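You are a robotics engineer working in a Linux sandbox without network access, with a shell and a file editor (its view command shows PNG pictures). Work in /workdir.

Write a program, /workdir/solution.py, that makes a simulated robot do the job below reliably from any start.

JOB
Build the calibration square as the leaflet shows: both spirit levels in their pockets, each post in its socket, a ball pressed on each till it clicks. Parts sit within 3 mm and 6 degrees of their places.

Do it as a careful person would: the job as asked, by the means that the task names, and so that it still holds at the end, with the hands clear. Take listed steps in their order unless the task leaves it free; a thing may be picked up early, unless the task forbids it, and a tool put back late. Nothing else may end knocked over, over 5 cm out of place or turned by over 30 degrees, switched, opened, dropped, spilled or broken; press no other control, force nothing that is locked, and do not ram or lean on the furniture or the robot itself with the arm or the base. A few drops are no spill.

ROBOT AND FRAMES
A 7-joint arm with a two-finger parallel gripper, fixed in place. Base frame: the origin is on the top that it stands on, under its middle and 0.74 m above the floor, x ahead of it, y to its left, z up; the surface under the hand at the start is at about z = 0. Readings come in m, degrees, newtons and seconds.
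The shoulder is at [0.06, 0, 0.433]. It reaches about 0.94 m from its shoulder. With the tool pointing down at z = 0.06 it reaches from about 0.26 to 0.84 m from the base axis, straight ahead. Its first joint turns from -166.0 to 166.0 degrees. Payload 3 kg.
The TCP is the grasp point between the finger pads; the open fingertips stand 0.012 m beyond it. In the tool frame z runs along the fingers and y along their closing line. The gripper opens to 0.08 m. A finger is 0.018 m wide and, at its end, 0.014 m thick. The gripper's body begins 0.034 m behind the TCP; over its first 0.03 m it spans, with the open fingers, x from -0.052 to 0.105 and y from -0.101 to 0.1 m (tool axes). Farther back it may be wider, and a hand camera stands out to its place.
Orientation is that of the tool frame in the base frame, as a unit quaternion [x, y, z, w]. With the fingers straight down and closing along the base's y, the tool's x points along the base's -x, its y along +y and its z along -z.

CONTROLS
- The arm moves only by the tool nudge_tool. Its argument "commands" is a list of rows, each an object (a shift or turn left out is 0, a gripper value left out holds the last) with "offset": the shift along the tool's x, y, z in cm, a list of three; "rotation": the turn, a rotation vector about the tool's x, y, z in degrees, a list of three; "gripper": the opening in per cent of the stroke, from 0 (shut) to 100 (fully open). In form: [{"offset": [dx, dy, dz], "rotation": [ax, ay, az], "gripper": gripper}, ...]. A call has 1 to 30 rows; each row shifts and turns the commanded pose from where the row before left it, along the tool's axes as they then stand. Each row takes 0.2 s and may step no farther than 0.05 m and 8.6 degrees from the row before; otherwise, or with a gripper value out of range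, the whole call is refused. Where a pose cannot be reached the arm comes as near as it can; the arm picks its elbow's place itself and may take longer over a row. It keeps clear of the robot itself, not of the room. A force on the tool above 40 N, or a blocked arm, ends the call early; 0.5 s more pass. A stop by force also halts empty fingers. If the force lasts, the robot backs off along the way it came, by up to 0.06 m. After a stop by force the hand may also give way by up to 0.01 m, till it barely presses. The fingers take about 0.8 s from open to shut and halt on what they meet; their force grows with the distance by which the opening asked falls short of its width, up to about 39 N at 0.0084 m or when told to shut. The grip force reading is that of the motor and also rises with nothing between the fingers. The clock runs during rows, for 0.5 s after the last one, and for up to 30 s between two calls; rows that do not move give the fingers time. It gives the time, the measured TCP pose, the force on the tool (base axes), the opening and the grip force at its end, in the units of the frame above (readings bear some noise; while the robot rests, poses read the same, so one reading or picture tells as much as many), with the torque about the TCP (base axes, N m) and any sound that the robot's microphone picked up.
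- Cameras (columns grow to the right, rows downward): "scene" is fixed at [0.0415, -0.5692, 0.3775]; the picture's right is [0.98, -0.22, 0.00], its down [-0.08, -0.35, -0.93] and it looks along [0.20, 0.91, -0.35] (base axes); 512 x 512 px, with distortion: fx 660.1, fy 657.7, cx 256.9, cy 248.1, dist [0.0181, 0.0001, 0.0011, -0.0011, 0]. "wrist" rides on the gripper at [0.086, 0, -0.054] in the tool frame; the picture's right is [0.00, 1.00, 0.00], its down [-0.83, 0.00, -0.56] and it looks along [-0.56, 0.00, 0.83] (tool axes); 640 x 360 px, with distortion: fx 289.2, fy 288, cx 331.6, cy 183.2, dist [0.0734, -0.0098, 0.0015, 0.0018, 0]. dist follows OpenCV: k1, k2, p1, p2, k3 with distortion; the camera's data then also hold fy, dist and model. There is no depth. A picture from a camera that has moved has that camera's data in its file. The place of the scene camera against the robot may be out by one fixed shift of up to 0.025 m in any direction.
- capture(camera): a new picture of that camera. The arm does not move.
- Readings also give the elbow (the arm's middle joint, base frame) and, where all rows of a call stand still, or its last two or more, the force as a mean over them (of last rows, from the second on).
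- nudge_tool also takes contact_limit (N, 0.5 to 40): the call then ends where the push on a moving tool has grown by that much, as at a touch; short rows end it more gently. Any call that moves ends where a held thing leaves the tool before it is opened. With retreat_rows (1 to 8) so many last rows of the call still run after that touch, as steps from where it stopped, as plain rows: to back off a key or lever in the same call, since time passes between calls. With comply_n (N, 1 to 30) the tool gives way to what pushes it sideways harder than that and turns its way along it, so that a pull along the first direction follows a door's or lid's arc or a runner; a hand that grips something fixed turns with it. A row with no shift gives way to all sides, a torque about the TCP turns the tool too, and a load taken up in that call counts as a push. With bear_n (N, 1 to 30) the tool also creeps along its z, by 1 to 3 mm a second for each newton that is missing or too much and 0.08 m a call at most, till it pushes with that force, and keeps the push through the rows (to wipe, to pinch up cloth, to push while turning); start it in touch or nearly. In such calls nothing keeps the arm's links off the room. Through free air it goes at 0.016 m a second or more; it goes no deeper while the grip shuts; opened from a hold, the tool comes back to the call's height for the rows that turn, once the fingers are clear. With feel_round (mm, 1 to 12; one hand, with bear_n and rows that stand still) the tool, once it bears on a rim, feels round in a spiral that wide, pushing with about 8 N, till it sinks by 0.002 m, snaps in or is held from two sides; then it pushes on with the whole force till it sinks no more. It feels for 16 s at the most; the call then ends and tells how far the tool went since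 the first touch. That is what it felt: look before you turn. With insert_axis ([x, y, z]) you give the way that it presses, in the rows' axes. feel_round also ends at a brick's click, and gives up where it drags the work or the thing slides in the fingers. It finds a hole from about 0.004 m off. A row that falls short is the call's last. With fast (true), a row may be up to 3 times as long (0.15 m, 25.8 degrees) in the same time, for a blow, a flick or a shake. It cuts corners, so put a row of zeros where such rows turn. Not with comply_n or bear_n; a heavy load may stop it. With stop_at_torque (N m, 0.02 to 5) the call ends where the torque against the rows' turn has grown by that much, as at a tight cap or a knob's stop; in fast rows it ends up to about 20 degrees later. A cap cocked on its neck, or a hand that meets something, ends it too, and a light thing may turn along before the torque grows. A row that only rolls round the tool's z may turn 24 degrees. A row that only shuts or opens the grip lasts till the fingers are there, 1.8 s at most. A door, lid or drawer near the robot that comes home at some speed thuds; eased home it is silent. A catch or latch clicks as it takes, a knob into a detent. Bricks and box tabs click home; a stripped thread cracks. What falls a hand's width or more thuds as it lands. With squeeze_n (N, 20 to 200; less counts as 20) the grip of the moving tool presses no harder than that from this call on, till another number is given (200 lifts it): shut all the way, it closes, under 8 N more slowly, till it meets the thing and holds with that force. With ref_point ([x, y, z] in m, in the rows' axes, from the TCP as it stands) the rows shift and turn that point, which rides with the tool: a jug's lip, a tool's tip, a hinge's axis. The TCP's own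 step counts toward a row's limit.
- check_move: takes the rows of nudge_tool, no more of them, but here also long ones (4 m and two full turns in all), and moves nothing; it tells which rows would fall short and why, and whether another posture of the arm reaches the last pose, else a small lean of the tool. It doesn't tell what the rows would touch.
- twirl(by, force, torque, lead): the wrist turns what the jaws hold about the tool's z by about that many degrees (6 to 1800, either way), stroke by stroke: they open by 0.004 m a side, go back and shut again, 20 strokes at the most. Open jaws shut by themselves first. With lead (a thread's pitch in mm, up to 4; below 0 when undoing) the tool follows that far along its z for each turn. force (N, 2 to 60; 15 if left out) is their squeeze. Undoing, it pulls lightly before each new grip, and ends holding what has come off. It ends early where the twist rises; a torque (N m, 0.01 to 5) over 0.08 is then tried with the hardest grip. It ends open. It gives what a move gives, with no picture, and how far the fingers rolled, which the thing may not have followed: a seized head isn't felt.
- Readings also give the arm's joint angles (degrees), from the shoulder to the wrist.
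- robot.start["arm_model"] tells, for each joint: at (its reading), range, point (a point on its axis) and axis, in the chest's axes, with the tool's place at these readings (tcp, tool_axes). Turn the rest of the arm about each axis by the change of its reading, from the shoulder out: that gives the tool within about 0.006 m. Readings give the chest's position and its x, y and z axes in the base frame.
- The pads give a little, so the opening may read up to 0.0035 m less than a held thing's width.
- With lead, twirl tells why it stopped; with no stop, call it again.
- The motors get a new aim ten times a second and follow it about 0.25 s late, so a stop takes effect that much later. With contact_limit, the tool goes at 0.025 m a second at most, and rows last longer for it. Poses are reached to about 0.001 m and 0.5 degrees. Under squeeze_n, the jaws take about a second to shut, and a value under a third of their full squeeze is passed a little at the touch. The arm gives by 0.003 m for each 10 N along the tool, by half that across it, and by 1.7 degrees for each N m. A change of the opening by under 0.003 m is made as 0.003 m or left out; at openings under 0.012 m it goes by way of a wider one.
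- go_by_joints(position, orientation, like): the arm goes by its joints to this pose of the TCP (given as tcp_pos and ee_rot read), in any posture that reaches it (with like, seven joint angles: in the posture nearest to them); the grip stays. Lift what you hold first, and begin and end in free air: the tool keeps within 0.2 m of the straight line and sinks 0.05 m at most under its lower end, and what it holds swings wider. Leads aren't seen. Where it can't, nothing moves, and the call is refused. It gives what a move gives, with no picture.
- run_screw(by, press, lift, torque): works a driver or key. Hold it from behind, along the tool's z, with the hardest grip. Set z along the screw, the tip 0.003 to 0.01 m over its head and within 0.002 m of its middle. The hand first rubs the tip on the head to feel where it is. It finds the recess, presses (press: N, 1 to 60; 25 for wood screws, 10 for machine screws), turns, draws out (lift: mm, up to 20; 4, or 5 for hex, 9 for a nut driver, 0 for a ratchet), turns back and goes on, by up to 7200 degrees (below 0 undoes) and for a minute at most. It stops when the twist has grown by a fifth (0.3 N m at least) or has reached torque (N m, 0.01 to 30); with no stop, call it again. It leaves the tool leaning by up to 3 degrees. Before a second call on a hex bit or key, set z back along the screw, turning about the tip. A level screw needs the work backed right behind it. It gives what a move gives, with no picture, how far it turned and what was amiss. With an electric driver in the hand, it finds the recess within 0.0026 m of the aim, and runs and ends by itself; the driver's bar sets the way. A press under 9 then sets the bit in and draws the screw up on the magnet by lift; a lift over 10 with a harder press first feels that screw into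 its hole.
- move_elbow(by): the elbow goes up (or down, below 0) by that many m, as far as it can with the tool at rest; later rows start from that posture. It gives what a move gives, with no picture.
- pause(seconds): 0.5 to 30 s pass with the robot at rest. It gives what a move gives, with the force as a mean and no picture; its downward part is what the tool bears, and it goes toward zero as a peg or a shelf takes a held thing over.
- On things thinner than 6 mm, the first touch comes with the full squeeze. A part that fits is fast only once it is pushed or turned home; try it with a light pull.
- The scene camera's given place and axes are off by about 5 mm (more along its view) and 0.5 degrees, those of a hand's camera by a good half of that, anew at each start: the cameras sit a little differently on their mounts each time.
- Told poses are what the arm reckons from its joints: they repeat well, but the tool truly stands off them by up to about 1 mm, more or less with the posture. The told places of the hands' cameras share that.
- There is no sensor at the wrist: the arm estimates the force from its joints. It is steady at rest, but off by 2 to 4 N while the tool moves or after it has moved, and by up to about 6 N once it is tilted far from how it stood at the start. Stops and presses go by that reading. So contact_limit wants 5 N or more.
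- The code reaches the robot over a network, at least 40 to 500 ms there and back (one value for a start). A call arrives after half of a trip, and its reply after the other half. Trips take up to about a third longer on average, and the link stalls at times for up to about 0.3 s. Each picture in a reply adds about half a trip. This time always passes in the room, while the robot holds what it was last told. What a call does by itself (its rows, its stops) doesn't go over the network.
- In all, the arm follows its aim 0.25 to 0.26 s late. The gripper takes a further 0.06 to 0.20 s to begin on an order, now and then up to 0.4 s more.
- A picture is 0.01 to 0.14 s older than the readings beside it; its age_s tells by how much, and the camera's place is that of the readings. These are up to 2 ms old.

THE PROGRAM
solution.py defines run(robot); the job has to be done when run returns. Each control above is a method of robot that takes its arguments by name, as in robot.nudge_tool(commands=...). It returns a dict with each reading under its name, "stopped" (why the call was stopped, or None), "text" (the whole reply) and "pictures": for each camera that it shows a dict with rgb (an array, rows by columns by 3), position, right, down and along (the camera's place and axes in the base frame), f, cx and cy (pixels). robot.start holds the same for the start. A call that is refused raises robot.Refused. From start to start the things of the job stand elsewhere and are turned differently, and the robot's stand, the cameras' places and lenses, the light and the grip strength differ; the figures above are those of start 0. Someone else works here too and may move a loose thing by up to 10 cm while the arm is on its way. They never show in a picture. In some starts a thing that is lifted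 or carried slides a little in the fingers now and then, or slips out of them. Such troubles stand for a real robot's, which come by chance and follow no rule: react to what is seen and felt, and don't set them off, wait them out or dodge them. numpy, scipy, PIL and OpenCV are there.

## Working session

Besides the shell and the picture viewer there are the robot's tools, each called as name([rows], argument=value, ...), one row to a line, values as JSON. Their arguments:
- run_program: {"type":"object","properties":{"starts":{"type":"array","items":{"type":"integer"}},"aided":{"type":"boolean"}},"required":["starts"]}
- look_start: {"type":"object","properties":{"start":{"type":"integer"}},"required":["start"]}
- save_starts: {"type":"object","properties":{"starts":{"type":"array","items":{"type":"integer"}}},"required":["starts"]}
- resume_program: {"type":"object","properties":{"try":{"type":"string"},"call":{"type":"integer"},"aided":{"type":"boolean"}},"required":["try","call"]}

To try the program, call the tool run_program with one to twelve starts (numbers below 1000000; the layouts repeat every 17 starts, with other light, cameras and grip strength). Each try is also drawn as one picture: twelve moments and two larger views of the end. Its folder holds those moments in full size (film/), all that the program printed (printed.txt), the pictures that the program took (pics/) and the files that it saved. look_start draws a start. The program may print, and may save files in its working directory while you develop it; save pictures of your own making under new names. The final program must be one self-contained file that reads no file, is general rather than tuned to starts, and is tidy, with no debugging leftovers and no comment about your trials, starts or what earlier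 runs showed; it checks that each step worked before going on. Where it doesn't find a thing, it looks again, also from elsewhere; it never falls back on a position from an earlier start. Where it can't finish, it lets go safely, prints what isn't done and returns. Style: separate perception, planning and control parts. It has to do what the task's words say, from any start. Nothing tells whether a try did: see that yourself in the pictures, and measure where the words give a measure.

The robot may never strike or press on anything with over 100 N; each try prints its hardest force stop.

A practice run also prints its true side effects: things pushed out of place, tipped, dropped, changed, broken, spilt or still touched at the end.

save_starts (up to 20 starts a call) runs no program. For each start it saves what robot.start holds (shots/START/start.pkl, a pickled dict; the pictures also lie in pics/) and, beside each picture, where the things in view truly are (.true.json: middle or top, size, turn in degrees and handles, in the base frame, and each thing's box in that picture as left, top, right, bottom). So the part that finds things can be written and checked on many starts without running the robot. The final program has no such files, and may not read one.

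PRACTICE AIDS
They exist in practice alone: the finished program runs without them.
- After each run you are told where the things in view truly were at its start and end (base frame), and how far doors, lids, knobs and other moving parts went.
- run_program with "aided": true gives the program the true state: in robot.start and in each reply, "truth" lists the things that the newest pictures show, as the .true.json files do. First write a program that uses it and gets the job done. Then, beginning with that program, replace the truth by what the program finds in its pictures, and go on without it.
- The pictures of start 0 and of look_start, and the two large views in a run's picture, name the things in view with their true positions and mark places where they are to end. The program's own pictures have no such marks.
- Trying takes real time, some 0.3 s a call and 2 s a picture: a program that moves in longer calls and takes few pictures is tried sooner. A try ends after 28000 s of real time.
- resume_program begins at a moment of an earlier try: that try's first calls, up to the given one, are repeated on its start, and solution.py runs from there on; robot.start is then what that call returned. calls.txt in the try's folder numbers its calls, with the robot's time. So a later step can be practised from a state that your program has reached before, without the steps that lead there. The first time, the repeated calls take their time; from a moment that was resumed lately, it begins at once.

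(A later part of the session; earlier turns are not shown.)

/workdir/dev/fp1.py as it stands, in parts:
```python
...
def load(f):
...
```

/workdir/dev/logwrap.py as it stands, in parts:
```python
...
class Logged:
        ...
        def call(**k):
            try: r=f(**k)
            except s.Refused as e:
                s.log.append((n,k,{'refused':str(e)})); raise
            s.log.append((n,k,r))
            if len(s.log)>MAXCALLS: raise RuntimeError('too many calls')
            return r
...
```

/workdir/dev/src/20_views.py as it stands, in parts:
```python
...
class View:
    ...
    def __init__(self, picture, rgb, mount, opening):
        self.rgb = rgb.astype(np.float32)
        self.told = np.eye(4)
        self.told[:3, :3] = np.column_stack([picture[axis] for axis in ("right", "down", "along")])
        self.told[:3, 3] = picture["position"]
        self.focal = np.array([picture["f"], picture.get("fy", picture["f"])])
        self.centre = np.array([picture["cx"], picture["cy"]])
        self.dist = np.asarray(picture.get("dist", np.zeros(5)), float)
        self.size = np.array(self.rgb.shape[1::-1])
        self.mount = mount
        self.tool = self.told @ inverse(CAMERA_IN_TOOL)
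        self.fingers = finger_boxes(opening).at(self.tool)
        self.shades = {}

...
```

View /workdir/runs/035_start222/film.png

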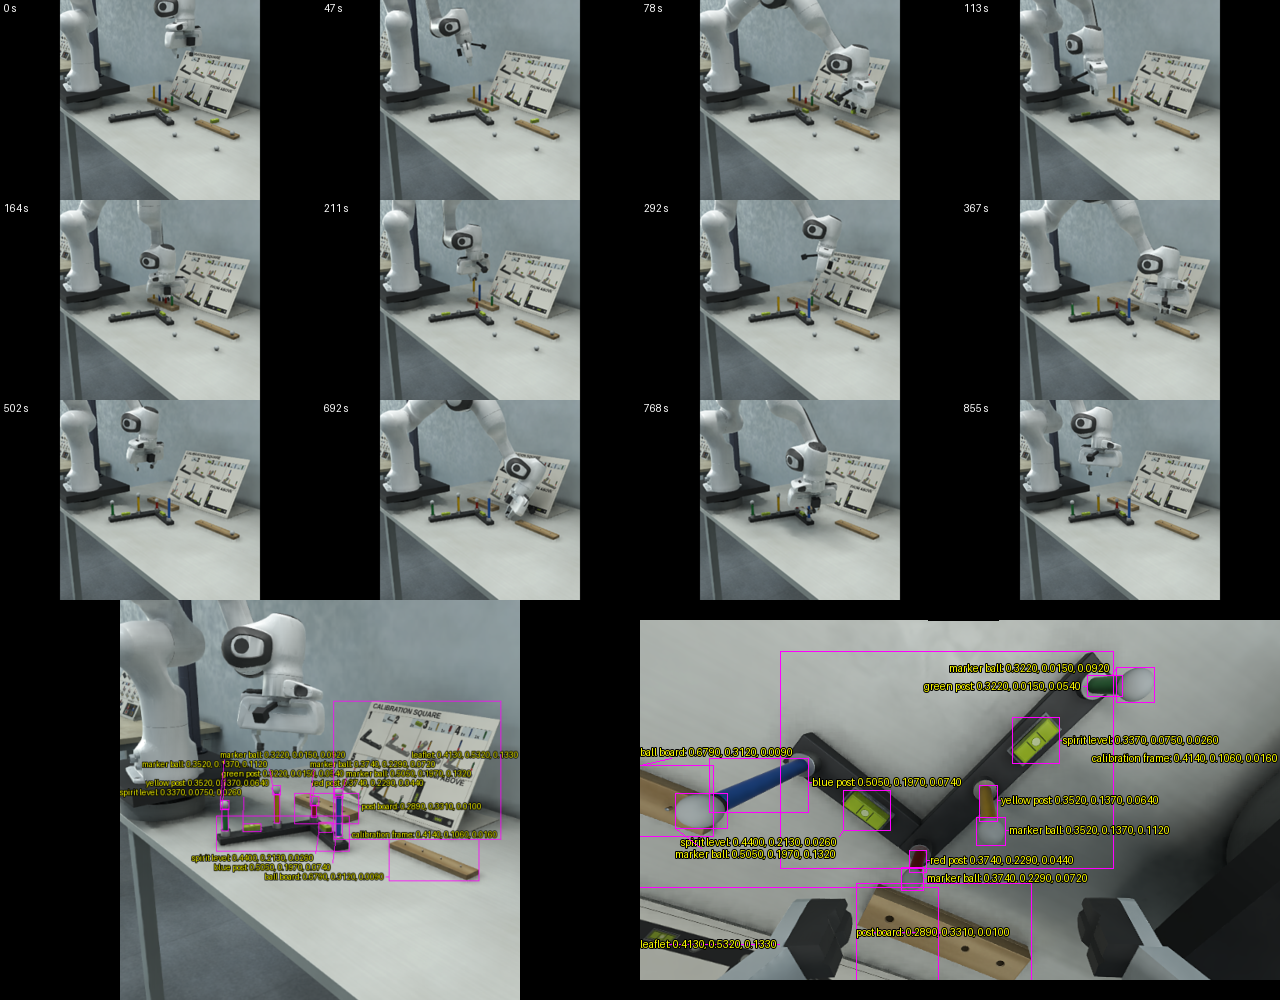

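```bash
cd /workdir/dev; awk '$1>=395' ../runs/035_start222/calls.txt | awk '{printf "%s:%s:%s ", $1, $2, substr($4,1,3)} END {print ""}'; ls ../runs/035_start222/pics | tail -70 | grep png | tr '\n' ' '; cat pics.py; cat ../runs/035_start222/printed.txt
```

```text
395:624.2:go_ 396:624.6:cap 397:627.1:go_ 398:627.5:cap 399:630.8:go_ 400:632.4:go_ 401:633.8:go_ 402:635.8:go_ 403:637.0:go_ 404:638.2:go_ 405:639.5:go_ 406:640.8:go_ 407:642.2:go_ 408:643.5:go_ 409:643.9:cap 410:644.4:che 411:646.1:nud 412:646.5:cap 413:648.3:nud 414:648.7:cap 415:651.0:nud 416:652.4:nud 417:656.3:nud 418:657.9:nud 419:658.3:cap 420:661.2:go_ 421:661.6:cap 422:663.5:go_ 423:663.8:cap 424:665.5:go_ 425:665.8:cap 426:678.6:nud 427:680.9:go_ 428:683.8:go_ 429:684.1:cap 430:684.7:che 431:688.7:nud 432:689.1:cap 433:691.8:nud 434:692.2:cap 435:693.7:nud 436:695.7:nud 437:696.1:cap 438:699.5:go_ 439:701.0:go_ 440:702.4:go_ 441:704.1:go_ 442:705.7:go_ 443:707.2:go_ 444:708.7:go_ 445:710.3:go_ 446:711.8:go_ 447:713.4:go_ 448:714.9:go_ 449:716.0:go_ 450:716.4:cap 451:717.0:che 452:718.6:nud 453:719.0:cap 454:720.8:nud 455:721.1:cap 456:723.0:nud 457:724.3:nud 458:726.3:nud 459:727.9:go_ 460:729.4:nud 461:729.7:cap 462:732.0:go_ 463:732.4:cap 464:734.3:go_ 465:734.6:cap 466:736.1:go_ 467:736.5:cap 468:747.5:nud 469:749.1:go_ 470:750.7:go_ 471:751.0:cap 472:751.6:che 473:755.8:nud 474:756.1:cap 475:758.9:nud 476:759.2:cap 477:760.7:nud 478:763.0:nud 479:763.3:cap 480:765.4:go_ 481:766.8:go_ 482:768.1:go_ 483:769.3:go_ 484:770.7:go_ 485:771.9:go_ 486:773.1:go_ 487:774.4:go_ 488:775.6:go_ 489:776.0:cap 490:776.6:che 491:778.2:nud 492:778.6:cap 493:780.6:nud 494:780.9:cap 495:783.2:nud 496:784.5:nud 497:788.3:nud 498:789.8:nud 499:790.1:cap 500:793.5:go_ 501:793.9:cap 502:797.8:go_ 503:798.1:cap 504:800.0:go_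 505:800.4:cap 506:803.5:nud 507:806.0:go_ 508:806.4:cap 509:807.0:che 510:811.2:nud 511:811.5:cap 512:814.2:nud 513:814.6:cap 514:816.1:nud 515:818.2:nud 516:818.6:cap 517:820.5:go_ 518:821.8:go_ 519:823.1:go_ 520:824.3:go_ 521:825.5:go_ 522:825.9:cap 523:826.5:che 524:828.2:nud 525:828.5:cap 526:830.4:nud 527:830.7:cap 528:834.3:nud 529:835.3:nud 530:836.4:nud 531:837.4:nud 532:839.5:nud 533:843.8:nud 534:844.1:cap 535:846.4:nud 536:846.8:cap 537:849.8:go_ 538:850.1:cap 539:852.6:go_ 540:853.0:cap 541:854.6:go_ 542:855.0:cap 
472_wrist.png 476_wrist.png 479_wrist.png 482_wrist.png 485_wrist.png 498_wrist.png 501_wrist.png 503_wrist.png 510_wrist.png 512_wrist.png 514_wrist.png 516_wrist.png 520_wrist.png 523_wrist.png 525_wrist.png 528_wrist.png 539_wrist.png 542_wrist.png 544_wrist.png 549_wrist.png 551_wrist.png 553_wrist.png 555_wrist.png 558_wrist.png 562_wrist.png 564_wrist.png 567_wrist.png 573_wrist.png 576_wrist.png 578_wrist.png 585_wrist.png 587_wrist.png 589_wrist.png 591_wrist.png 594_wrist.png # pics.py run:call ... -> a.png
import pickle,sys,cv2,numpy as np
ims=[];C={}
for a in sys.argv[1:]:
    run,c=a.split(':'); c=int(c)
    L=C.get(run) or C.setdefault(run,pickle.load(open(f'/workdir/runs/{run}/log.pkl','rb')))
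    while 'wrist' not in L[c][2].get('pictures',{}): c-=1
    im=cv2.imdecode(L[c][2]['pictures']['wrist']['rgb'],1)[...,::-1].copy()
    cv2.putText(im,f'{run[4:]}:{c}',(5,15),0,.5,(0,0,255),1); ims.append(im)
while len(ims)%2: ims.append(ims[0]*0)
cv2.imwrite('a.png',np.vstack([np.hstack(ims[i:i+2]) for i in range(0,len(ims),2)]))
At the ball on the blue post: no part for it is in reach.
At the ball on the blue post: the ball did not click.
At the ball on the blue post: the ball did not click.
At the ball on the blue post: the ball slipped out of the fingers.
```

```bash
cd /workdir/dev; cat > up.py <<'E'
# up.py run call... : pictures of an unaided run (no log) by call number -> a.png ; prints tool positions
import sys,glob,json,cv2,numpy as np
run=sys.argv[1]; d=f'/workdir/runs/{run}'
caps=[int(l.split()[0]) for l in open(d+'/calls.txt') if 'capture' in l]
pics=sorted(glob.glob(d+'/pics/*_wrist.png')); print(len(caps),len(pics))
pics=pics[len(pics)-len(caps):]
ims=[]
for c in map(int,sys.argv[2:]):
    p=pics[caps.index(c)]; j=json.load(open(p[:-4]+'.json'))
    R=np.column_stack([j[k] for k in('right','down','along')]); 
    x=R@np.array([0,-.83,-.56]); z=R@np.array([0,-.56,.83]); tcp=np.array(j['position'])-.086*x+.054*z
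    print(c,np.round(tcp,3),'z',np.round(z,2))
    im=cv2.resize(cv2.imread(p),(480,270),interpolation=cv2.INTER_AREA); cv2.putText(im,str(c),(5,15),0,.5,(0,0,255),1); ims.append(im)
while len(ims)%3: ims.append(ims[0]*0)
cv2.imwrite('a.png',np.vstack([np.hstack(ims[i:i+3]) for i in range(0,len(ims),3)]))
E
python up.py 035_start222 414 419 434 437 455 461 476 479 494 499 513 516 527 534 542; awk '$1>=290 && $1<395' ../runs/035_start222/calls.txt | awk '{printf "%s:%s:%s ", $1, $2, substr($4,1,3)} END {print ""}'
```

```text
146 147
414 [0.496 0.311 0.023] z [-0.09 -0.1  -0.99]
419 [0.506 0.322 0.133] z [-0.1  -0.09 -0.99]
434 [0.501 0.326 0.019] z [-0.25 -0.44 -0.86]
437 [0.51  0.343 0.06 ] z [-0.25 -0.44 -0.87]
455 [0.582 0.224 0.025] z [-0.51  0.52 -0.69]
461 [0.601 0.206 0.2  ] z [-0.52  0.52 -0.68]
476 [0.571 0.251 0.015] z [ 0.01 -0.   -1.  ]
479 [0.57  0.252 0.061] z [ 0.01 -0.   -1.  ]
494 [0.437 0.106 0.024] z [-0.37  0.63 -0.69]
499 [0.477 0.036 0.1  ] z [-0.37  0.64 -0.68]
513 [0.436 0.106 0.018] z [-0. -0. -1.]
516 [0.435 0.107 0.063] z [-0. -0. -1.]
527 [0.505 0.198 0.153] z [ 0.02 -0.   -1.  ]
534 [0.504 0.198 0.263] z [ 0.01  0.   -1.  ]
542 [0.374 0.131 0.22 ] z [ 0.1  -0.18 -0.98]
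290:476.4:go_ 291:477.7:go_ 292:478.0:cap 293:478.7:che 294:480.4:nud 295:480.8:cap 296:482.6:nud 297:483.0:cap 298:486.4:nud 299:487.4:nud 300:488.5:nud 301:489.5:nud 302:492.2:nud 303:496.4:nud 304:496.8:cap 305:498.9:nud 306:499.3:cap 307:501.6:go_ 308:501.9:cap 309:504.1:go_ 310:504.5:cap 311:506.0:go_ 312:506.4:cap 313:509.3:nud 314:513.3:go_ 315:517.3:go_ 316:517.6:cap 317:518.2:che 318:522.3:nud 319:522.7:cap 320:525.4:nud 321:525.7:cap 322:527.2:nud 323:529.5:nud 324:529.8:cap 325:532.3:go_ 326:533.7:go_ 327:535.1:go_ 328:536.5:go_ 329:538.0:go_ 330:539.3:go_ 331:540.8:go_ 332:542.2:go_ 333:543.7:go_ 334:545.1:go_ 335:546.6:go_ 336:548.0:go_ 337:548.4:cap 338:549.0:che 339:550.7:nud 340:551.1:cap 341:552.9:nud 342:553.3:cap 343:557.0:nud 344:558.0:nud 345:559.0:nud 346:560.1:nud 347:561.1:nud 348:562.2:nud 349:563.2:nud 350:564.3:nud 351:565.3:nud 352:566.4:nud 353:567.4:nud 354:568.5:nud 355:569.5:nud 356:572.4:nud 357:573.6:go_ 358:574.0:cap 359:576.4:go_ 360:576.7:cap 361:580.0:go_ 362:580.4:cap 363:583.3:go_ 364:583.7:cap 365:586.8:go_ 366:587.9:go_ 367:589.1:go_ 368:590.2:go_ 369:591.4:go_ 370:592.5:go_ 371:592.9:cap 372:593.5:che 373:595.2:nud 374:595.5:cap 375:597.4:nud 376:597.7:cap 377:601.3:nud 378:602.3:nud 379:603.4:nud 380:604.4:nud 381:605.5:nud 382:606.5:nud 383:607.6:nud 384:608.6:nud 385:609.6:nud 386:610.7:nud 387:611.7:nud 388:612.8:nud 389:613.8:nud 390:616.9:nud 391:618.0:go_ 392:618.3:cap 393:621.1:go_ 394:621.5:cap 
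```

View /workdir/dev/a.png

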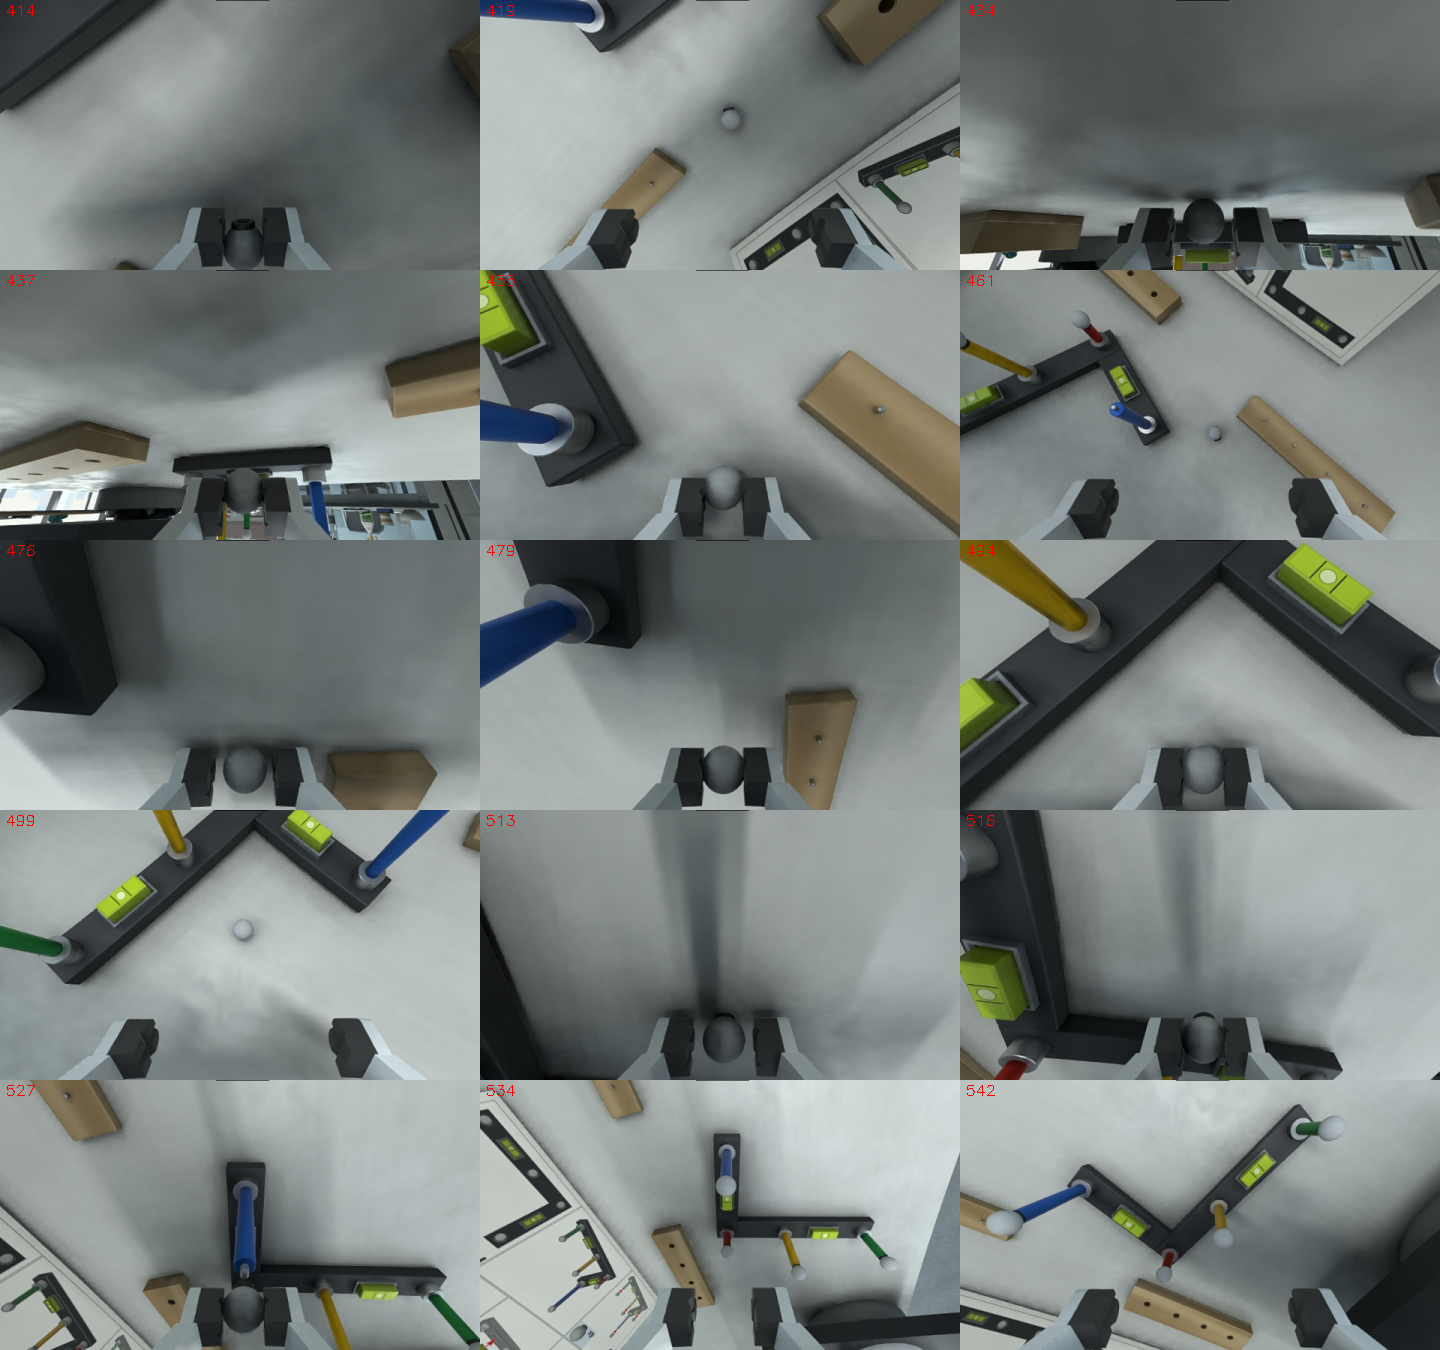

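```bash
cd /workdir/dev; python up.py 035_start222 316 319 321 324 337 340 342 358 371 374 376 392 409 412 414
```

```text
146 147
316 [0.754 0.307 0.144] z [ 0.13  0.03 -0.99]
319 [0.761 0.309 0.063] z [ 0.13  0.03 -0.99]
321 [0.765 0.31  0.028] z [ 0.13  0.04 -0.99]
324 [0.761 0.309 0.075] z [ 0.13  0.04 -0.99]
337 [0.512 0.198 0.189] z [-0.15  0.03 -0.99]
340 [0.511 0.196 0.168] z [-0.15  0.03 -0.99]
342 [0.508 0.198 0.151] z [-0.14  0.04 -0.99]
358 [0.513 0.198 0.2  ] z [-0.14  0.03 -0.99]
371 [0.507 0.206 0.189] z [-0.04 -0.14 -0.99]
374 [0.507 0.203 0.168] z [-0.04 -0.14 -0.99]
376 [0.506 0.2   0.151] z [-0.03 -0.14 -0.99]
392 [0.506 0.205 0.2  ] z [-0.04 -0.14 -0.99]
409 [0.499 0.316 0.061] z [-0.1  -0.09 -0.99]
412 [0.497 0.313 0.041] z [-0.1  -0.1  -0.99]
414 [0.496 0.311 0.023] z [-0.09 -0.1  -0.99]
```

View /workdir/dev/a.png

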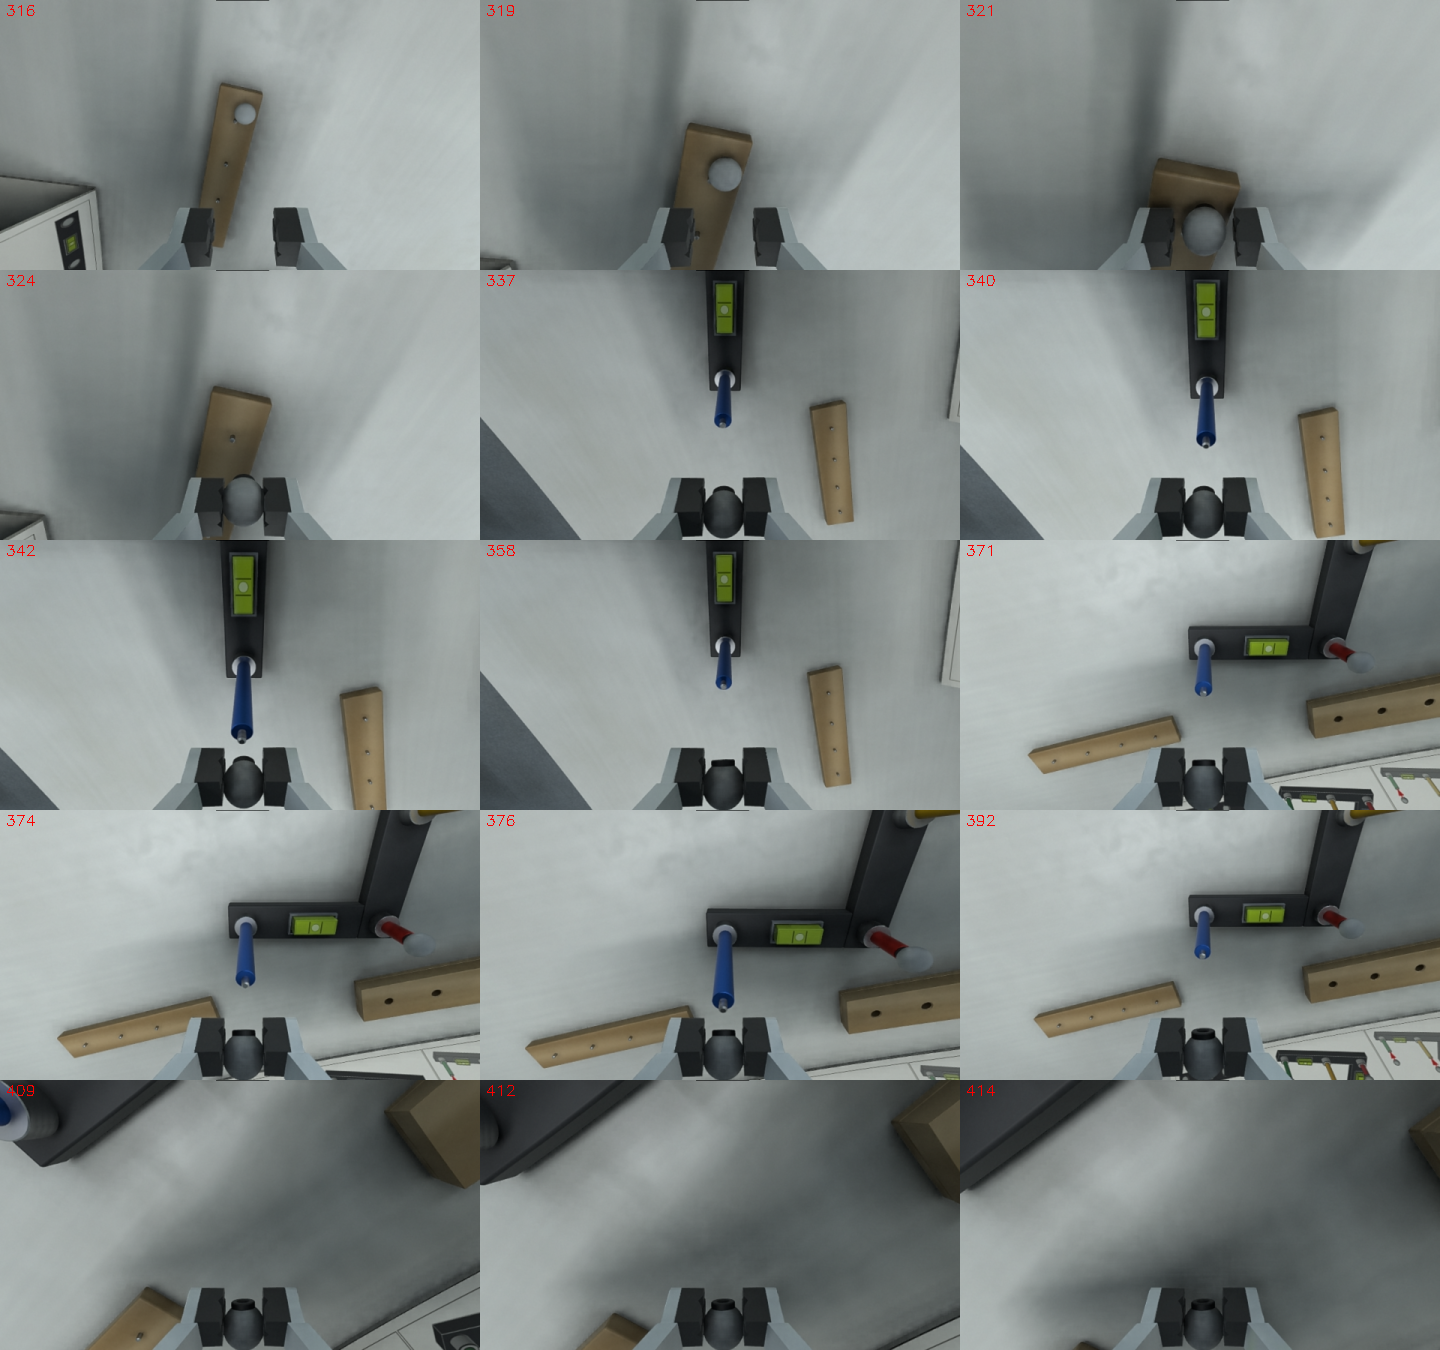

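```bash
cd /workdir/dev; awk '$1>=330 && $1<440' ../runs/035_start220/calls.txt | awk '{printf "%s:%s:%s ", $1, $2, substr($4,1,3)} END {print ""}'; cat src/40_planning.py
```

```text
330:571.8:cap 331:575.3:go_ 332:576.8:go_ 333:578.4:go_ 334:580.1:go_ 335:582.2:nud 336:582.7:cap 337:585.0:go_ 338:586.9:go_ 339:587.3:cap 340:589.5:go_ 341:589.9:cap 342:592.5:go_ 343:593.0:cap 344:598.1:go_ 345:598.6:cap 346:601.0:go_ 347:603.0:go_ 348:603.5:cap 349:605.6:go_ 350:607.5:go_ 351:609.4:go_ 352:609.9:cap 353:617.6:go_ 354:620.8:go_ 355:621.3:cap 356:623.7:go_ 357:625.7:go_ 358:626.2:cap 359:628.7:go_ 360:630.8:go_ 361:631.3:cap 362:637.9:go_ 363:640.1:go_ 364:640.5:cap 365:643.0:go_ 366:645.2:go_ 367:647.3:go_ 368:647.8:cap 369:651.1:go_ 370:651.6:cap 371:659.1:go_ 372:661.2:go_ 373:661.7:cap 374:664.8:go_ 375:667.0:go_ 376:669.1:go_ 377:669.5:cap 378:671.6:go_ 379:673.5:go_ 380:675.4:go_ 381:675.9:cap 382:683.1:go_ 383:685.1:go_ 384:685.6:cap 385:688.1:go_ 386:690.2:go_ 387:690.7:cap 388:693.0:go_ 389:695.3:go_ 390:695.8:cap 391:702.5:cap 392:705.9:go_ 393:706.3:cap 394:709.0:go_ 395:709.4:cap 396:711.2:go_ 397:711.8:cap 398:717.1:go_ 399:717.6:cap 400:720.5:go_ 401:723.0:go_ 402:723.5:cap 403:726.0:go_ 404:728.0:go_ 405:728.5:cap 406:735.1:go_ 407:737.2:go_ 408:737.6:cap 409:739.9:go_ 410:741.9:go_ 411:743.9:go_ 412:744.4:cap 413:746.8:go_ 414:749.1:go_ 415:751.2:go_ 416:751.7:cap 417:758.7:go_ 418:760.8:go_ 419:763.0:go_ 420:763.4:cap 421:765.8:go_ 422:767.9:go_ 423:768.3:cap 424:770.5:go_ 425:772.5:go_ 426:775.2:go_ 427:775.6:cap 428:782.6:go_ 429:785.7:go_ 430:786.1:cap 431:788.1:go_ 432:788.6:cap 433:792.9:go_ 434:793.3:cap 435:800.9:go_ 436:803.0:go_ 437:803.5:cap 438:805.8:go_ 439:808.0:go_ 
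# =============================================================================================
# Planning
# =============================================================================================

CARRY_ROOM = 0.033
JOINT_MARGIN = np.radians([4, 4, 4, 1.5, 4, 3, 8])
STRAIGHT_ELBOW = np.radians(27)


def elbow_up_posture(tools):
    """The joints that bring the tool near each pose with the arm in one upright plane."""
    wrist = tools[:, :3, 3] - WRIST_TO_TCP * tools[:, :3, 2] - SHOULDER
    heading = np.arctan2(wrist[:, 1], wrist[:, 0])
    lean = np.arctan2(tools[:, 0, 2] * np.cos(heading) + tools[:, 1, 2] * np.sin(heading), -tools[:, 2, 2])
    out = np.hypot(wrist[:, 0], wrist[:, 1]) - LINKS[6][0] * np.cos(lean)
    rise = wrist[:, 2] - LINKS[6][0] * np.sin(lean)
    crank, upper, fore = LINKS[3][0], LINKS[2][1], LINKS[4][1]
    a, b = np.hypot(upper, crank), np.hypot(fore, crank)
    span = np.clip(np.hypot(out, rise), 0.2, a + b - 0.004)
    joints = np.zeros((len(tools), 7))
    joints[:, 0] = heading
    joints[:, 1] = np.arctan2(out, rise) - np.arccos((a * a + span ** 2 - b * b) / (2 * a * span)) - np.arctan2(crank, upper)
    joints[:, 3] = np.pi - np.arccos((a * a + b * b - span ** 2) / (2 * a * b)) + STRAIGHT_ELBOW
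    joints[:, 5] = np.pi - joints[:, 1] - joints[:, 3] - lean
    rest = np.swapaxes(link_frames(joints)[:, -1, :3, :3], 1, 2) @ tools[:, :3, :3]
    roll, middle = np.arctan2(rest[:, 1, 0] - rest[:, 0, 1], rest[:, 0, 0] + rest[:, 1, 1]), JOINT_RANGE[6].mean()
    joints[:, 6] = (roll - middle + np.pi) % (2 * np.pi) - np.pi + middle
    return joints


def solve_joints(tools, near=None):
    """Joints for a stack of tool poses, and which of the poses they reach."""
    joints = elbow_up_posture(tools) if near is None else np.array(np.broadcast_to(near, (len(tools), 7)))
    low, high = JOINT_RANGE[:, 0] + JOINT_MARGIN, JOINT_RANGE[:, 1] - JOINT_MARGIN
    low[3] = STRAIGHT_ELBOW + np.radians(9)
    open_ = np.arange(len(tools))
    for _ in range(30):
        if not len(open_):
            break
        joints[open_] = np.clip(joints[open_], low, high)
        frames, goals = link_frames(joints[open_]), tools[open_]
        turn = Rotation.from_matrix(goals[:, :3, :3] @ np.swapaxes(frames[:, -1, :3, :3], 1, 2)).as_rotvec()
        error = np.hstack([goals[:, :3, 3] - frames[:, -1, :3, 3], 0.3 * turn])
        off = np.linalg.norm(error, axis=1) > 3e-4
        open_, frames, error = open_[off], frames[off], error[off]
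        axes = frames[:, :7, :3, 2] * JOINT_SIGN[:, None]
        effect = np.concatenate([np.cross(axes, frames[:, -1:, :3, 3] - frames[:, :7, :3, 3]), 0.3 * axes], axis=2)
        step = (effect @ np.linalg.solve(np.swapaxes(effect, 1, 2) @ effect + 5e-5 * np.eye(6), error[..., None]))[..., 0]
        joints[open_] += step * np.minimum(1, 0.3 / (np.abs(step).max(1, keepdims=True) + 1e-9))
    reached = np.ones(len(tools), bool)
    reached[open_] = False
    return joints, reached


def posture_cost(joints):
    """Grows as the arm stretches, twists out of its plane or nears a joint's end."""
    room = np.minimum(joints - JOINT_RANGE[:, 0], JOINT_RANGE[:, 1] - joints)
    cramped = np.maximum(0, 1 - room / np.radians([20, 15, 20, 8, 20, 15, 25])) ** 2
    stretched = np.maximum(0, 1 - (joints[..., 3] - STRAIGHT_ELBOW) / np.radians(35)) ** 2
    return 1.5 * cramped.sum(-1) + 3 * stretched + 0.6 * (joints[..., 2] ** 2 + joints[..., 4] ** 2)


def arm_clearance(joints, obstacles):
    """The gap that the arm keeps to the obstacles, the table and its own stand; its boxes are roomy on the side that folds."""
    frames = link_frames(joints)
    upper_arm, elbow, forearm, wrist = (boxes.at(frames[:, k]) for k, boxes in ARM_LINKS.items())
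    arm = upper_arm + elbow + forearm + wrist
    return np.minimum.reduce([clearance(arm, obstacles), lowest(arm), clearance(elbow + wrist, STAND) + 0.01, clearance(forearm, STAND) + 0.019])


def body_clearance(joints, hand, obstacles):
    """The gap that arm and hand keep to the obstacles, the table and the robot's stand in each posture."""
    hand = hand.at(link_frames(joints)[:, -1])
    return np.minimum.reduce([clearance(hand, obstacles + STAND), lowest(hand), arm_clearance(joints, obstacles)])


def joint_line(start, end):
    """Closely spaced postures from one to another."""
    count = int(np.abs(end - start) @ [0.8, 0.8, 0.5, 0.6, 0.3, 0.3, 0.12] / 0.012) + 2
    return np.linspace(start, end, count)


def postures_on(start, route):
    return np.vstack([joint_line(a, b) for a, b in zip([start] + route, route)])


def raised_posture(joints, height):
    """A posture with the tool at least this high, drawn toward mid reach where it has to be."""
    tool = link_frames(joints)[-1]
    rise = np.array([0, 0, max(0.0, height - tool[2, 3])])
    out = (tool[:3, 3] - SHOULDER) * (1, 1, 0)
    inward = 0.52 * unit(out) - out
    options, reached = solve_joints(np.array([shifted(tool, rise + share * inward) for share in (0, 0.15, 0.35, 0.6, 1)]), joints)
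    return options[reached.argmax()] if reached.any() else joints


def low_route(line, hand, obstacles, room_needed):
    """Postures along a line of others that keep the hand as low as the things on its way allow."""
    tools, heights, stride = link_frames(line)[:, -1], np.arange(0.04, 0.3, 0.01), 15
    tried = np.vstack([shifted(tools, (height - tools[:, 2, 3:]) * UP) for height in heights])
    blocked = (clearance(hand.at(tried), obstacles + STAND) < room_needed(tried) + 0.0015) | (lowest(hand.at(tried)) < CARRY_ROOM)
    levels = maximum_filter1d((blocked.reshape(len(heights), -1) * heights[:, None]).max(0) + 0.01, 2 * stride + 1)
    stops = np.linspace(0, len(line) - 1, (len(line) - 2) // stride + 2).round().astype(int)
    rise = levels[stops] - tools[stops, 2, 3]
    rise[[0, -1]] = np.maximum(rise[[0, -1]], 0)
    postures, reached = solve_joints(shifted(tools[stops], rise[:, None] * UP), line[stops])
    return list(postures[reached])


def low_routes(start, goal, hand, obstacles, room_needed):
    """Low routes straight there and round either side; first the one that spends the least of its way high up."""
    first, middle, last = link_frames(np.array([start, (start + goal) / 2, goal]))[:, -1]
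    aside = np.cross(UP, (last - first)[:3, 3])
    bends, reached = solve_joints(np.array([shifted(middle, share * aside) for share in (0, 0.2, -0.2, 0.4, -0.4)]), (start + goal) / 2)
    routes = [low_route(np.vstack([joint_line(start, bend), joint_line(bend, goal)]), hand, obstacles, room_needed) for bend in bends[reached]]

    def exposure(route):
        return (link_frames(postures_on(start, route + [goal]))[:, -1, 2, 3] ** 2).sum()

    return sorted(routes, key=exposure)


def tucked_posture(joints, height, radius):
    """A posture on the same side of the stand, with the fingers straight down at this height and reach."""
    tool = link_frames(joints)[-1]
    out = (tool[:3, 3] - SHOULDER) * (1, 1, 0)
    position = (tool[:3, 3] - out + radius * unit(out)) * (1, 1, 0) + height * UP
    tucked, reached = solve_joints(tool_pose(position, yaw_of(tool))[None], joints)
    return tucked[0] if reached[0] else joints


def raised_routes(start, goal):
    """Yields ever higher lists of postures between two others."""
    yield []
    for height in (0.12, 0.16, 0.2, 0.25, 0.3, 0.36, 0.43, 0.5):
        leave, arrive = raised_posture(start, height), raised_posture(goal, height)
        yield from ([arrive], [leave], [leave, arrive])
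        for radius in (0.4, 0.55, 0.33, 0.27):
            yield [leave, tucked_posture((leave + arrive) / 2, height, radius), arrive]
            yield [leave, tucked_posture(leave, height, radius), tucked_posture(arrive, height, radius), arrive]


def plan_route(start, goal, hand, obstacles, margin, low):
    """Postures to pass, each on a straight line in the joints from the last, or None. Near its ends, a route may be as tight as they are."""
    ends = body_clearance(np.array([start, goal]), hand, obstacles)
    end_points = link_frames(np.array([start, goal]))[:, -1, :3, 3]

    def room_needed(tools):
        travel = np.linalg.norm(tools[:, None, :3, 3] - end_points, axis=2)
        return np.minimum((ends - 0.002 + 0.12 * travel).min(1), margin)

    def is_free(route):
        postures = postures_on(start, route)
        return (body_clearance(postures, hand, obstacles) >= room_needed(link_frames(postures)[:, -1])).all()

    routes = chain(low_routes(start, goal, hand, obstacles, room_needed) if low else [], raised_routes(start, goal))
    return next(filter(is_free, (route + [goal] for route in routes)), None)
```

```bash
cd /workdir/dev; python up.py 035_start220 330 336 339 341 343 345; python - <<'E'
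import re
for l in open('/workdir/runs/035_start220/calls.txt'):
    if 318<=int(l.split()[0])<=336: print(l.strip())
E
```

```text
167 168
330 [0.812 0.31  0.057] z [ 0.48  0.13 -0.87]
336 [0.82  0.135 0.06 ] z [ 0.13  0.04 -0.99]
339 [0.714 0.077 0.22 ] z [ 0.1  -0.18 -0.98]
341 [ 0.613 -0.023  0.34 ] z [ 0.1  -0.18 -0.98]
343 [0.514 0.077 0.34 ] z [ 0.1  -0.18 -0.98]
345 [0.415 0.077 0.34 ] z [-0.1  -0.18 -0.98]
318 552.1 s nudge_tool
319 554.2 s go_by_joints
320 556.2 s go_by_joints
321 558.3 s go_by_joints
322 558.8 s capture
323 559.5 s check_move
324 563.7 s nudge_tool
325 564.1 s capture
326 567.0 s nudge_tool
327 567.5 s capture
328 569.1 s nudge_tool
329 571.3 s nudge_tool
330 571.8 s capture
331 575.3 s go_by_joints
332 576.8 s go_by_joints
333 578.4 s go_by_joints
334 580.1 s go_by_joints
335 582.2 s nudge_tool
336 582.7 s capture
```

View /workdir/dev/a.png

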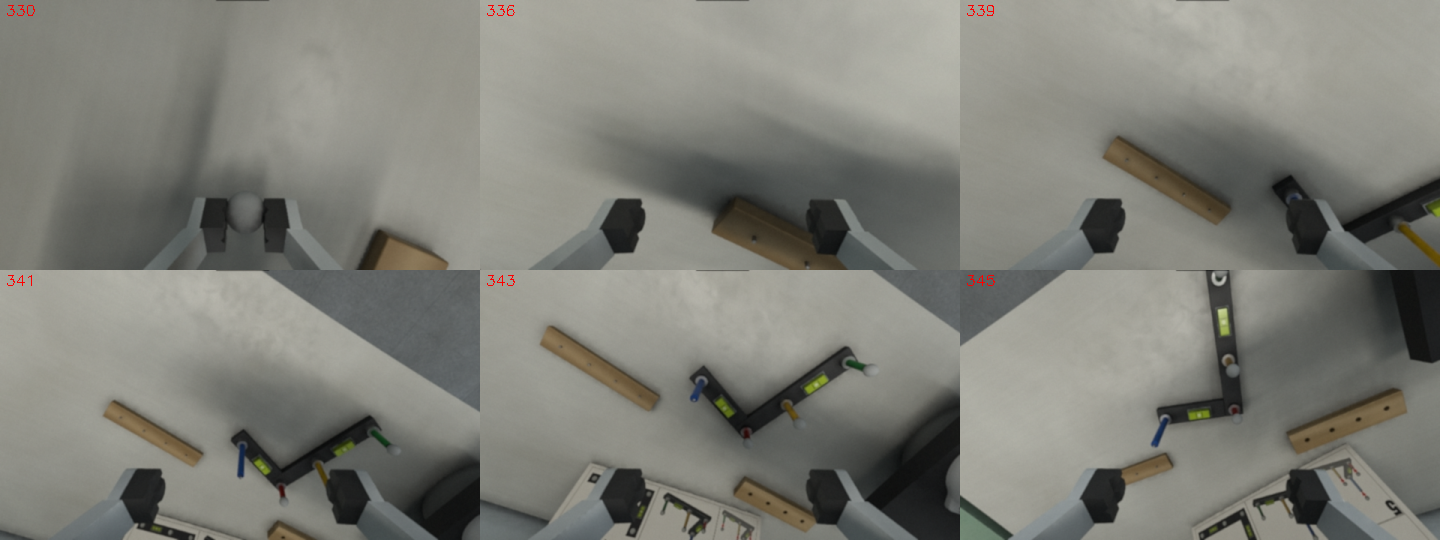

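```bash
cd /workdir/dev; cat sl2.py | head -40; cat logwrap.py | head -60; ls ../runs/*/log.pkl | wc -l
```

```text
# where dropped parts ended
import pickle,sys,numpy as np
np.set_printoptions(precision=3,suppress=True,linewidth=170)
for run in sys.argv[1:]:
    L=pickle.load(open(f'/workdir/runs/{run}/log.pkl','rb'))
    R=[(i,n,k,r) for i,(n,k,r) in enumerate(L) if 'grip_width' in r and n not in('capture','check_move')]
    for j,(i,n,k,r) in enumerate(R[1:],1):
        p=R[j-1][3]
        if n=='nudge_tool' and k['commands'][0].get('gripper')==0: p0=np.array(r['tcp_pos']); i0=i
        if p['grip_width']>.008 and r['grip_width']<.006 and not (n=='nudge_tool' and 'gripper' in k['commands'][0]) or ('left the tool' in str(r['stopped']) and r['grip_width']>=.006):
            before=[t for q in L[:i0] for t in q[2].get('truth') or []]
            held=min((t for t in before[::-1] if 'board' not in t['name'] and 'frame' not in t['name']),key=lambda t:round(np.linalg.norm((np.array(t['centre'])-p0)[:2]),2))
            old=[np.array(t['centre']) for t in before if t['name']==held['name']]
            new=[t for q in L[i+1:i+45] for t in q[2].get('truth') or [] if t['name']==held['name'] and ('post' in t['name'] or min(np.linalg.norm(o-t['centre']) for o in old)>.004)]
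            at=np.array(r['tcp_pos'])
            print(run[:3]+'_'+run[9:],i,n[:5],held['name'][:11].ljust(11),'h %.2f'%at[2],'at',at[:2],*(['-> ',np.array(new[0]['centre']),'tilt',new[0]['tilt'],'dist %.2f'%np.linalg.norm((new[0]['centre']-at)[:2])] if new else ['not seen']))
import pickle, time, traceback
class Logged:
    def __init__(s,r): s._r=r; s.start=r.start; s.Refused=r.Refused; s.log=[('start',{},r.start)]
    def __getattr__(s,n):
        f=getattr(s._r,n)
        def call(**k):
            try: r=f(**k)
            except s.Refused as e:
                s.log.append((n,k,{'refused':str(e)})); raise
            s.log.append((n,k,r))
            if len(s.log)>MAXCALLS: raise RuntimeError('too many calls')
            return r
        return call
MAXCALLS=1100
TRACE=[]
def tr(*a): TRACE.append('%4d '%(len(LOG.log)-1)+' '.join(map(str,a)))
def mm(v): return np.round(np.asarray(v)*1e3,1)
def dg(v): return np.round(np.degrees(v),1)
def spy(owner,name,after):
    f=owner[name] if isinstance(owner,dict) else getattr(owner,name)
    def g(*a,**k):
        t=time.process_time()
        try: r=f(*a,**k)
        except Setback as e: tr(name,'SETBACK',e); raise
        o=after(r,*a,**k)
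        if o: tr(name,o,'' if time.process_time()-t<2 else '(%.0fs)'%(time.process_time()-t))
        return r
    if isinstance(owner,dict): owner[name]=g
    else: setattr(owner,name,g)
def dway(w): return 'None' if w is None else '%s c%.1f at %s yaw %d tilt %d open %d rise %d -> %s'%(w.hold.part.name,w.cost,w.tool[:3,3].round(3),dg(yaw_of(w.tool)),dg(np.arcsin(w.tool[2,0])),w.opening*1e3,dg(np.arccos(min(1,w.rise[2]/HOVER))),w.place and w.place.name)
G=globals()
spy(G,'track',lambda r,w,t,v:'%s n%d sup %.2f seen %.2f d %s turn %s'%(t.name,len(v),r.support,r.seen,mm((r.pose-t.pose)[:3,3]),dg(turn_between(t.pose,r.pose))))
spy(G,'fit_hold',lambda r,v,h:'sup %.2f seen %.2f d %s turn %s'%(r.support,r.seen,mm((r.pose-h.offset)[:3,3]),dg(h.offset[:3,:3]@turn_between(h.offset,r.pose))))
spy(G,'update_world',lambda r,w,v,**k:'%d views missing %s'%(len(v),[t.name for t in w.missing]))
spy(G,'is_gone',lambda r,w,t,v:r and t.name)
spy(Thing,'forget',lambda r,s:s.name)
spy(Arm,'feel_round',lambda r,s:str(s.reply['stopped'])[:90])
spy(G,'plan_pick',lambda r,*a:dway(r))
spy(G,'plan_shove',lambda r,*a:r and dway(r)+' stroke %s'%mm(r.stroke))
spy(Hand,'take',lambda r,s,w:'done width %.1f'%(s.arm.opening*1e3))
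spy(Hand,'put',lambda r,s,w:'done '+dway(w))
spy(Hand,'_insert',lambda r,s,p,pl:'off %s F %s'%(mm((s.arm.tool-s.way.tool)[:3,3]),s.arm.force))
_run=run
def run(robot):
    global LOG
    L=LOG=Logged(robot); t=time.time()
    try: _run(L)
    except Exception: print(traceback.format_exc()[-900:])
    finally:
        for n,k,r in L.log:
            for p in r.get('pictures',{}).values(): p['rgb']=cv2.imencode('.png',p['rgb'])[1]
        pickle.dump(L.log,open('log.pkl','wb')); open('trace.txt','w').write('\n'.join(TRACE)+'\n')
        print('real %.0f s cpu %.0f s calls %d'%(time.time()-t,time.process_time(),len(L.log)))
170
```

```bash
cd /workdir/dev; cat > sl3.py <<'E'
# dropped balls: direction of the hand's travel against where the ball ended
import pickle,sys,glob,numpy as np
np.set_printoptions(precision=2,suppress=True,linewidth=170)
for f in sorted(glob.glob('/workdir/runs/*/log.pkl')):
    run=f.split('/')[-2]
    try: L=pickle.load(open(f,'rb'))
    except Exception: continue
    if not L[0][2].get('truth'): continue
    R=[(i,n,k,r) for i,(n,k,r) in enumerate(L) if 'grip_width' in r and n not in('capture','check_move')]
    i0=None
    for j,(i,n,k,r) in enumerate(R[1:],1):
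        p=R[j-1][3]
        if n=='nudge_tool' and k['commands'][0].get('gripper')==0: p0=np.array(r['tcp_pos']); i0=i
        if i0 and (p['grip_width']>.008 and r['grip_width']<.006 and not (n=='nudge_tool' and 'gripper' in k['commands'][0]) or ('left the tool' in str(r['stopped']) and r['grip_width']>=.006)):
            before=[t for q in L[:i0] for t in q[2].get('truth') or []]
            held=min((t for t in before[::-1] if 'board' not in t['name'] and 'frame' not in t['name']),key=lambda t:round(np.linalg.norm((np.array(t['centre'])-p0)[:2]),2))
            if 'ball' not in held['name']: continue
            old=[np.array(t['centre']) for t in before if t['name']==held['name']]
            new=[t for q in L[i+1:i+120] for t in q[2].get('truth') or [] if t['name']==held['name'] and min(np.linalg.norm(o-t['centre']) for o in old)>.004]
            at=np.array(r['tcp_pos']); d=at-p['tcp_pos']; dt=r['clock']-L[i-1][2].get('clock',p['clock'])
            goal=np.array(k['position'])-p['tcp_pos'] if n=='go_by_joints' else d
            s=''
            if new:
                m=(np.array(new[0]['centre'])-at)[:2]; u=goal[:2]/max(np.linalg.norm(goal[:2]),1e-6)
                s='ended along %.2f across %.2f z %.2f'%(m@u,u[0]*m[1]-u[1]*m[0],new[0]['centre'][2])
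            print(run[:3]+'_'+run[9:],i,n[:5],'h %.2f'%at[2],'leg %.3f up %.3f dt %.1f'%(np.linalg.norm(goal[:2]),goal[2],dt),s or 'not seen',flush=True)
E
OMP_NUM_THREADS=1 timeout 560 python sl3.py
```

```text
016_2 192 go_by h 0.15 leg 0.273 up 0.047 dt 1.7 ended along 0.25 across 0.13 z 0.01
016_4 228 go_by h 0.14 leg 0.199 up 0.068 dt 2.6 ended along -0.00 across 0.00 z 0.01
018_9 484 nudge h 0.13 leg 0.015 up 0.112 dt 3.7 ended along 0.03 across 0.02 z 0.02
019_15 197 nudge h 0.19 leg 0.001 up -0.001 dt 1.2 ended along -0.01 across 0.02 z 0.03
020_35 839 go_by h 0.24 leg 0.149 up 0.042 dt 2.3 ended along 0.02 across 0.00 z 0.01
020_38 176 nudge h 0.08 leg 0.008 up 0.065 dt 2.4 ended along -0.05 across -0.02 z 0.01
020_38 496 nudge h 0.11 leg 0.046 up 0.088 dt 3.2 ended along -0.00 across 0.00 z 0.01
021_35 170 go_by h 0.15 leg 0.203 up 0.050 dt 2.5 ended along -0.13 across -0.03 z 0.01
021_42 242 go_by h 0.19 leg 0.121 up 0.058 dt 3.9 ended along 0.06 across 0.53 z -0.73
021_42 329 go_by h 0.16 leg 0.217 up 0.106 dt 3.0 ended along -0.38 across 0.07 z 0.01
021_44 177 go_by h 0.16 leg 0.271 up 0.067 dt 2.1 ended along -0.01 across -0.00 z 0.01
023_35 327 go_by h 0.11 leg 0.030 up 0.050 dt 0.9 ended along -0.07 across 0.01 z 0.01
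024_42 644 go_by h 0.11 leg 0.034 up 0.020 dt 1.6 ended along -0.00 across 0.01 z 0.01
026_68 311 nudge h 0.06 leg 0.010 up 0.044 dt 1.9 ended along 0.01 across -0.02 z 0.01
027_78 263 go_by h 0.11 leg 0.037 up 0.020 dt 1.5 ended along 0.12 across 0.03 z 0.01
027_82 356 go_by h 0.23 leg 0.027 up 0.090 dt 1.2 ended along 0.06 across -0.13 z 0.01
028_77 336 nudge h 0.06 leg 0.013 up 0.044 dt 2.2 ended along -0.09 across -0.00 z 0.01
028_93 237 go_by h 0.09 leg 0.037 up 0.000 dt 1.3 ended along -0.07 across 0.07 z 0.01
028_93 363 go_by h 0.06 leg 0.000 up 0.011 dt 4.4 ended along -0.02 across 0.01 z 0.02
031_100 333 go_by h 0.07 leg 0.032 up -0.000 dt 1.5 ended along 0.03 across -0.04 z 0.01
```

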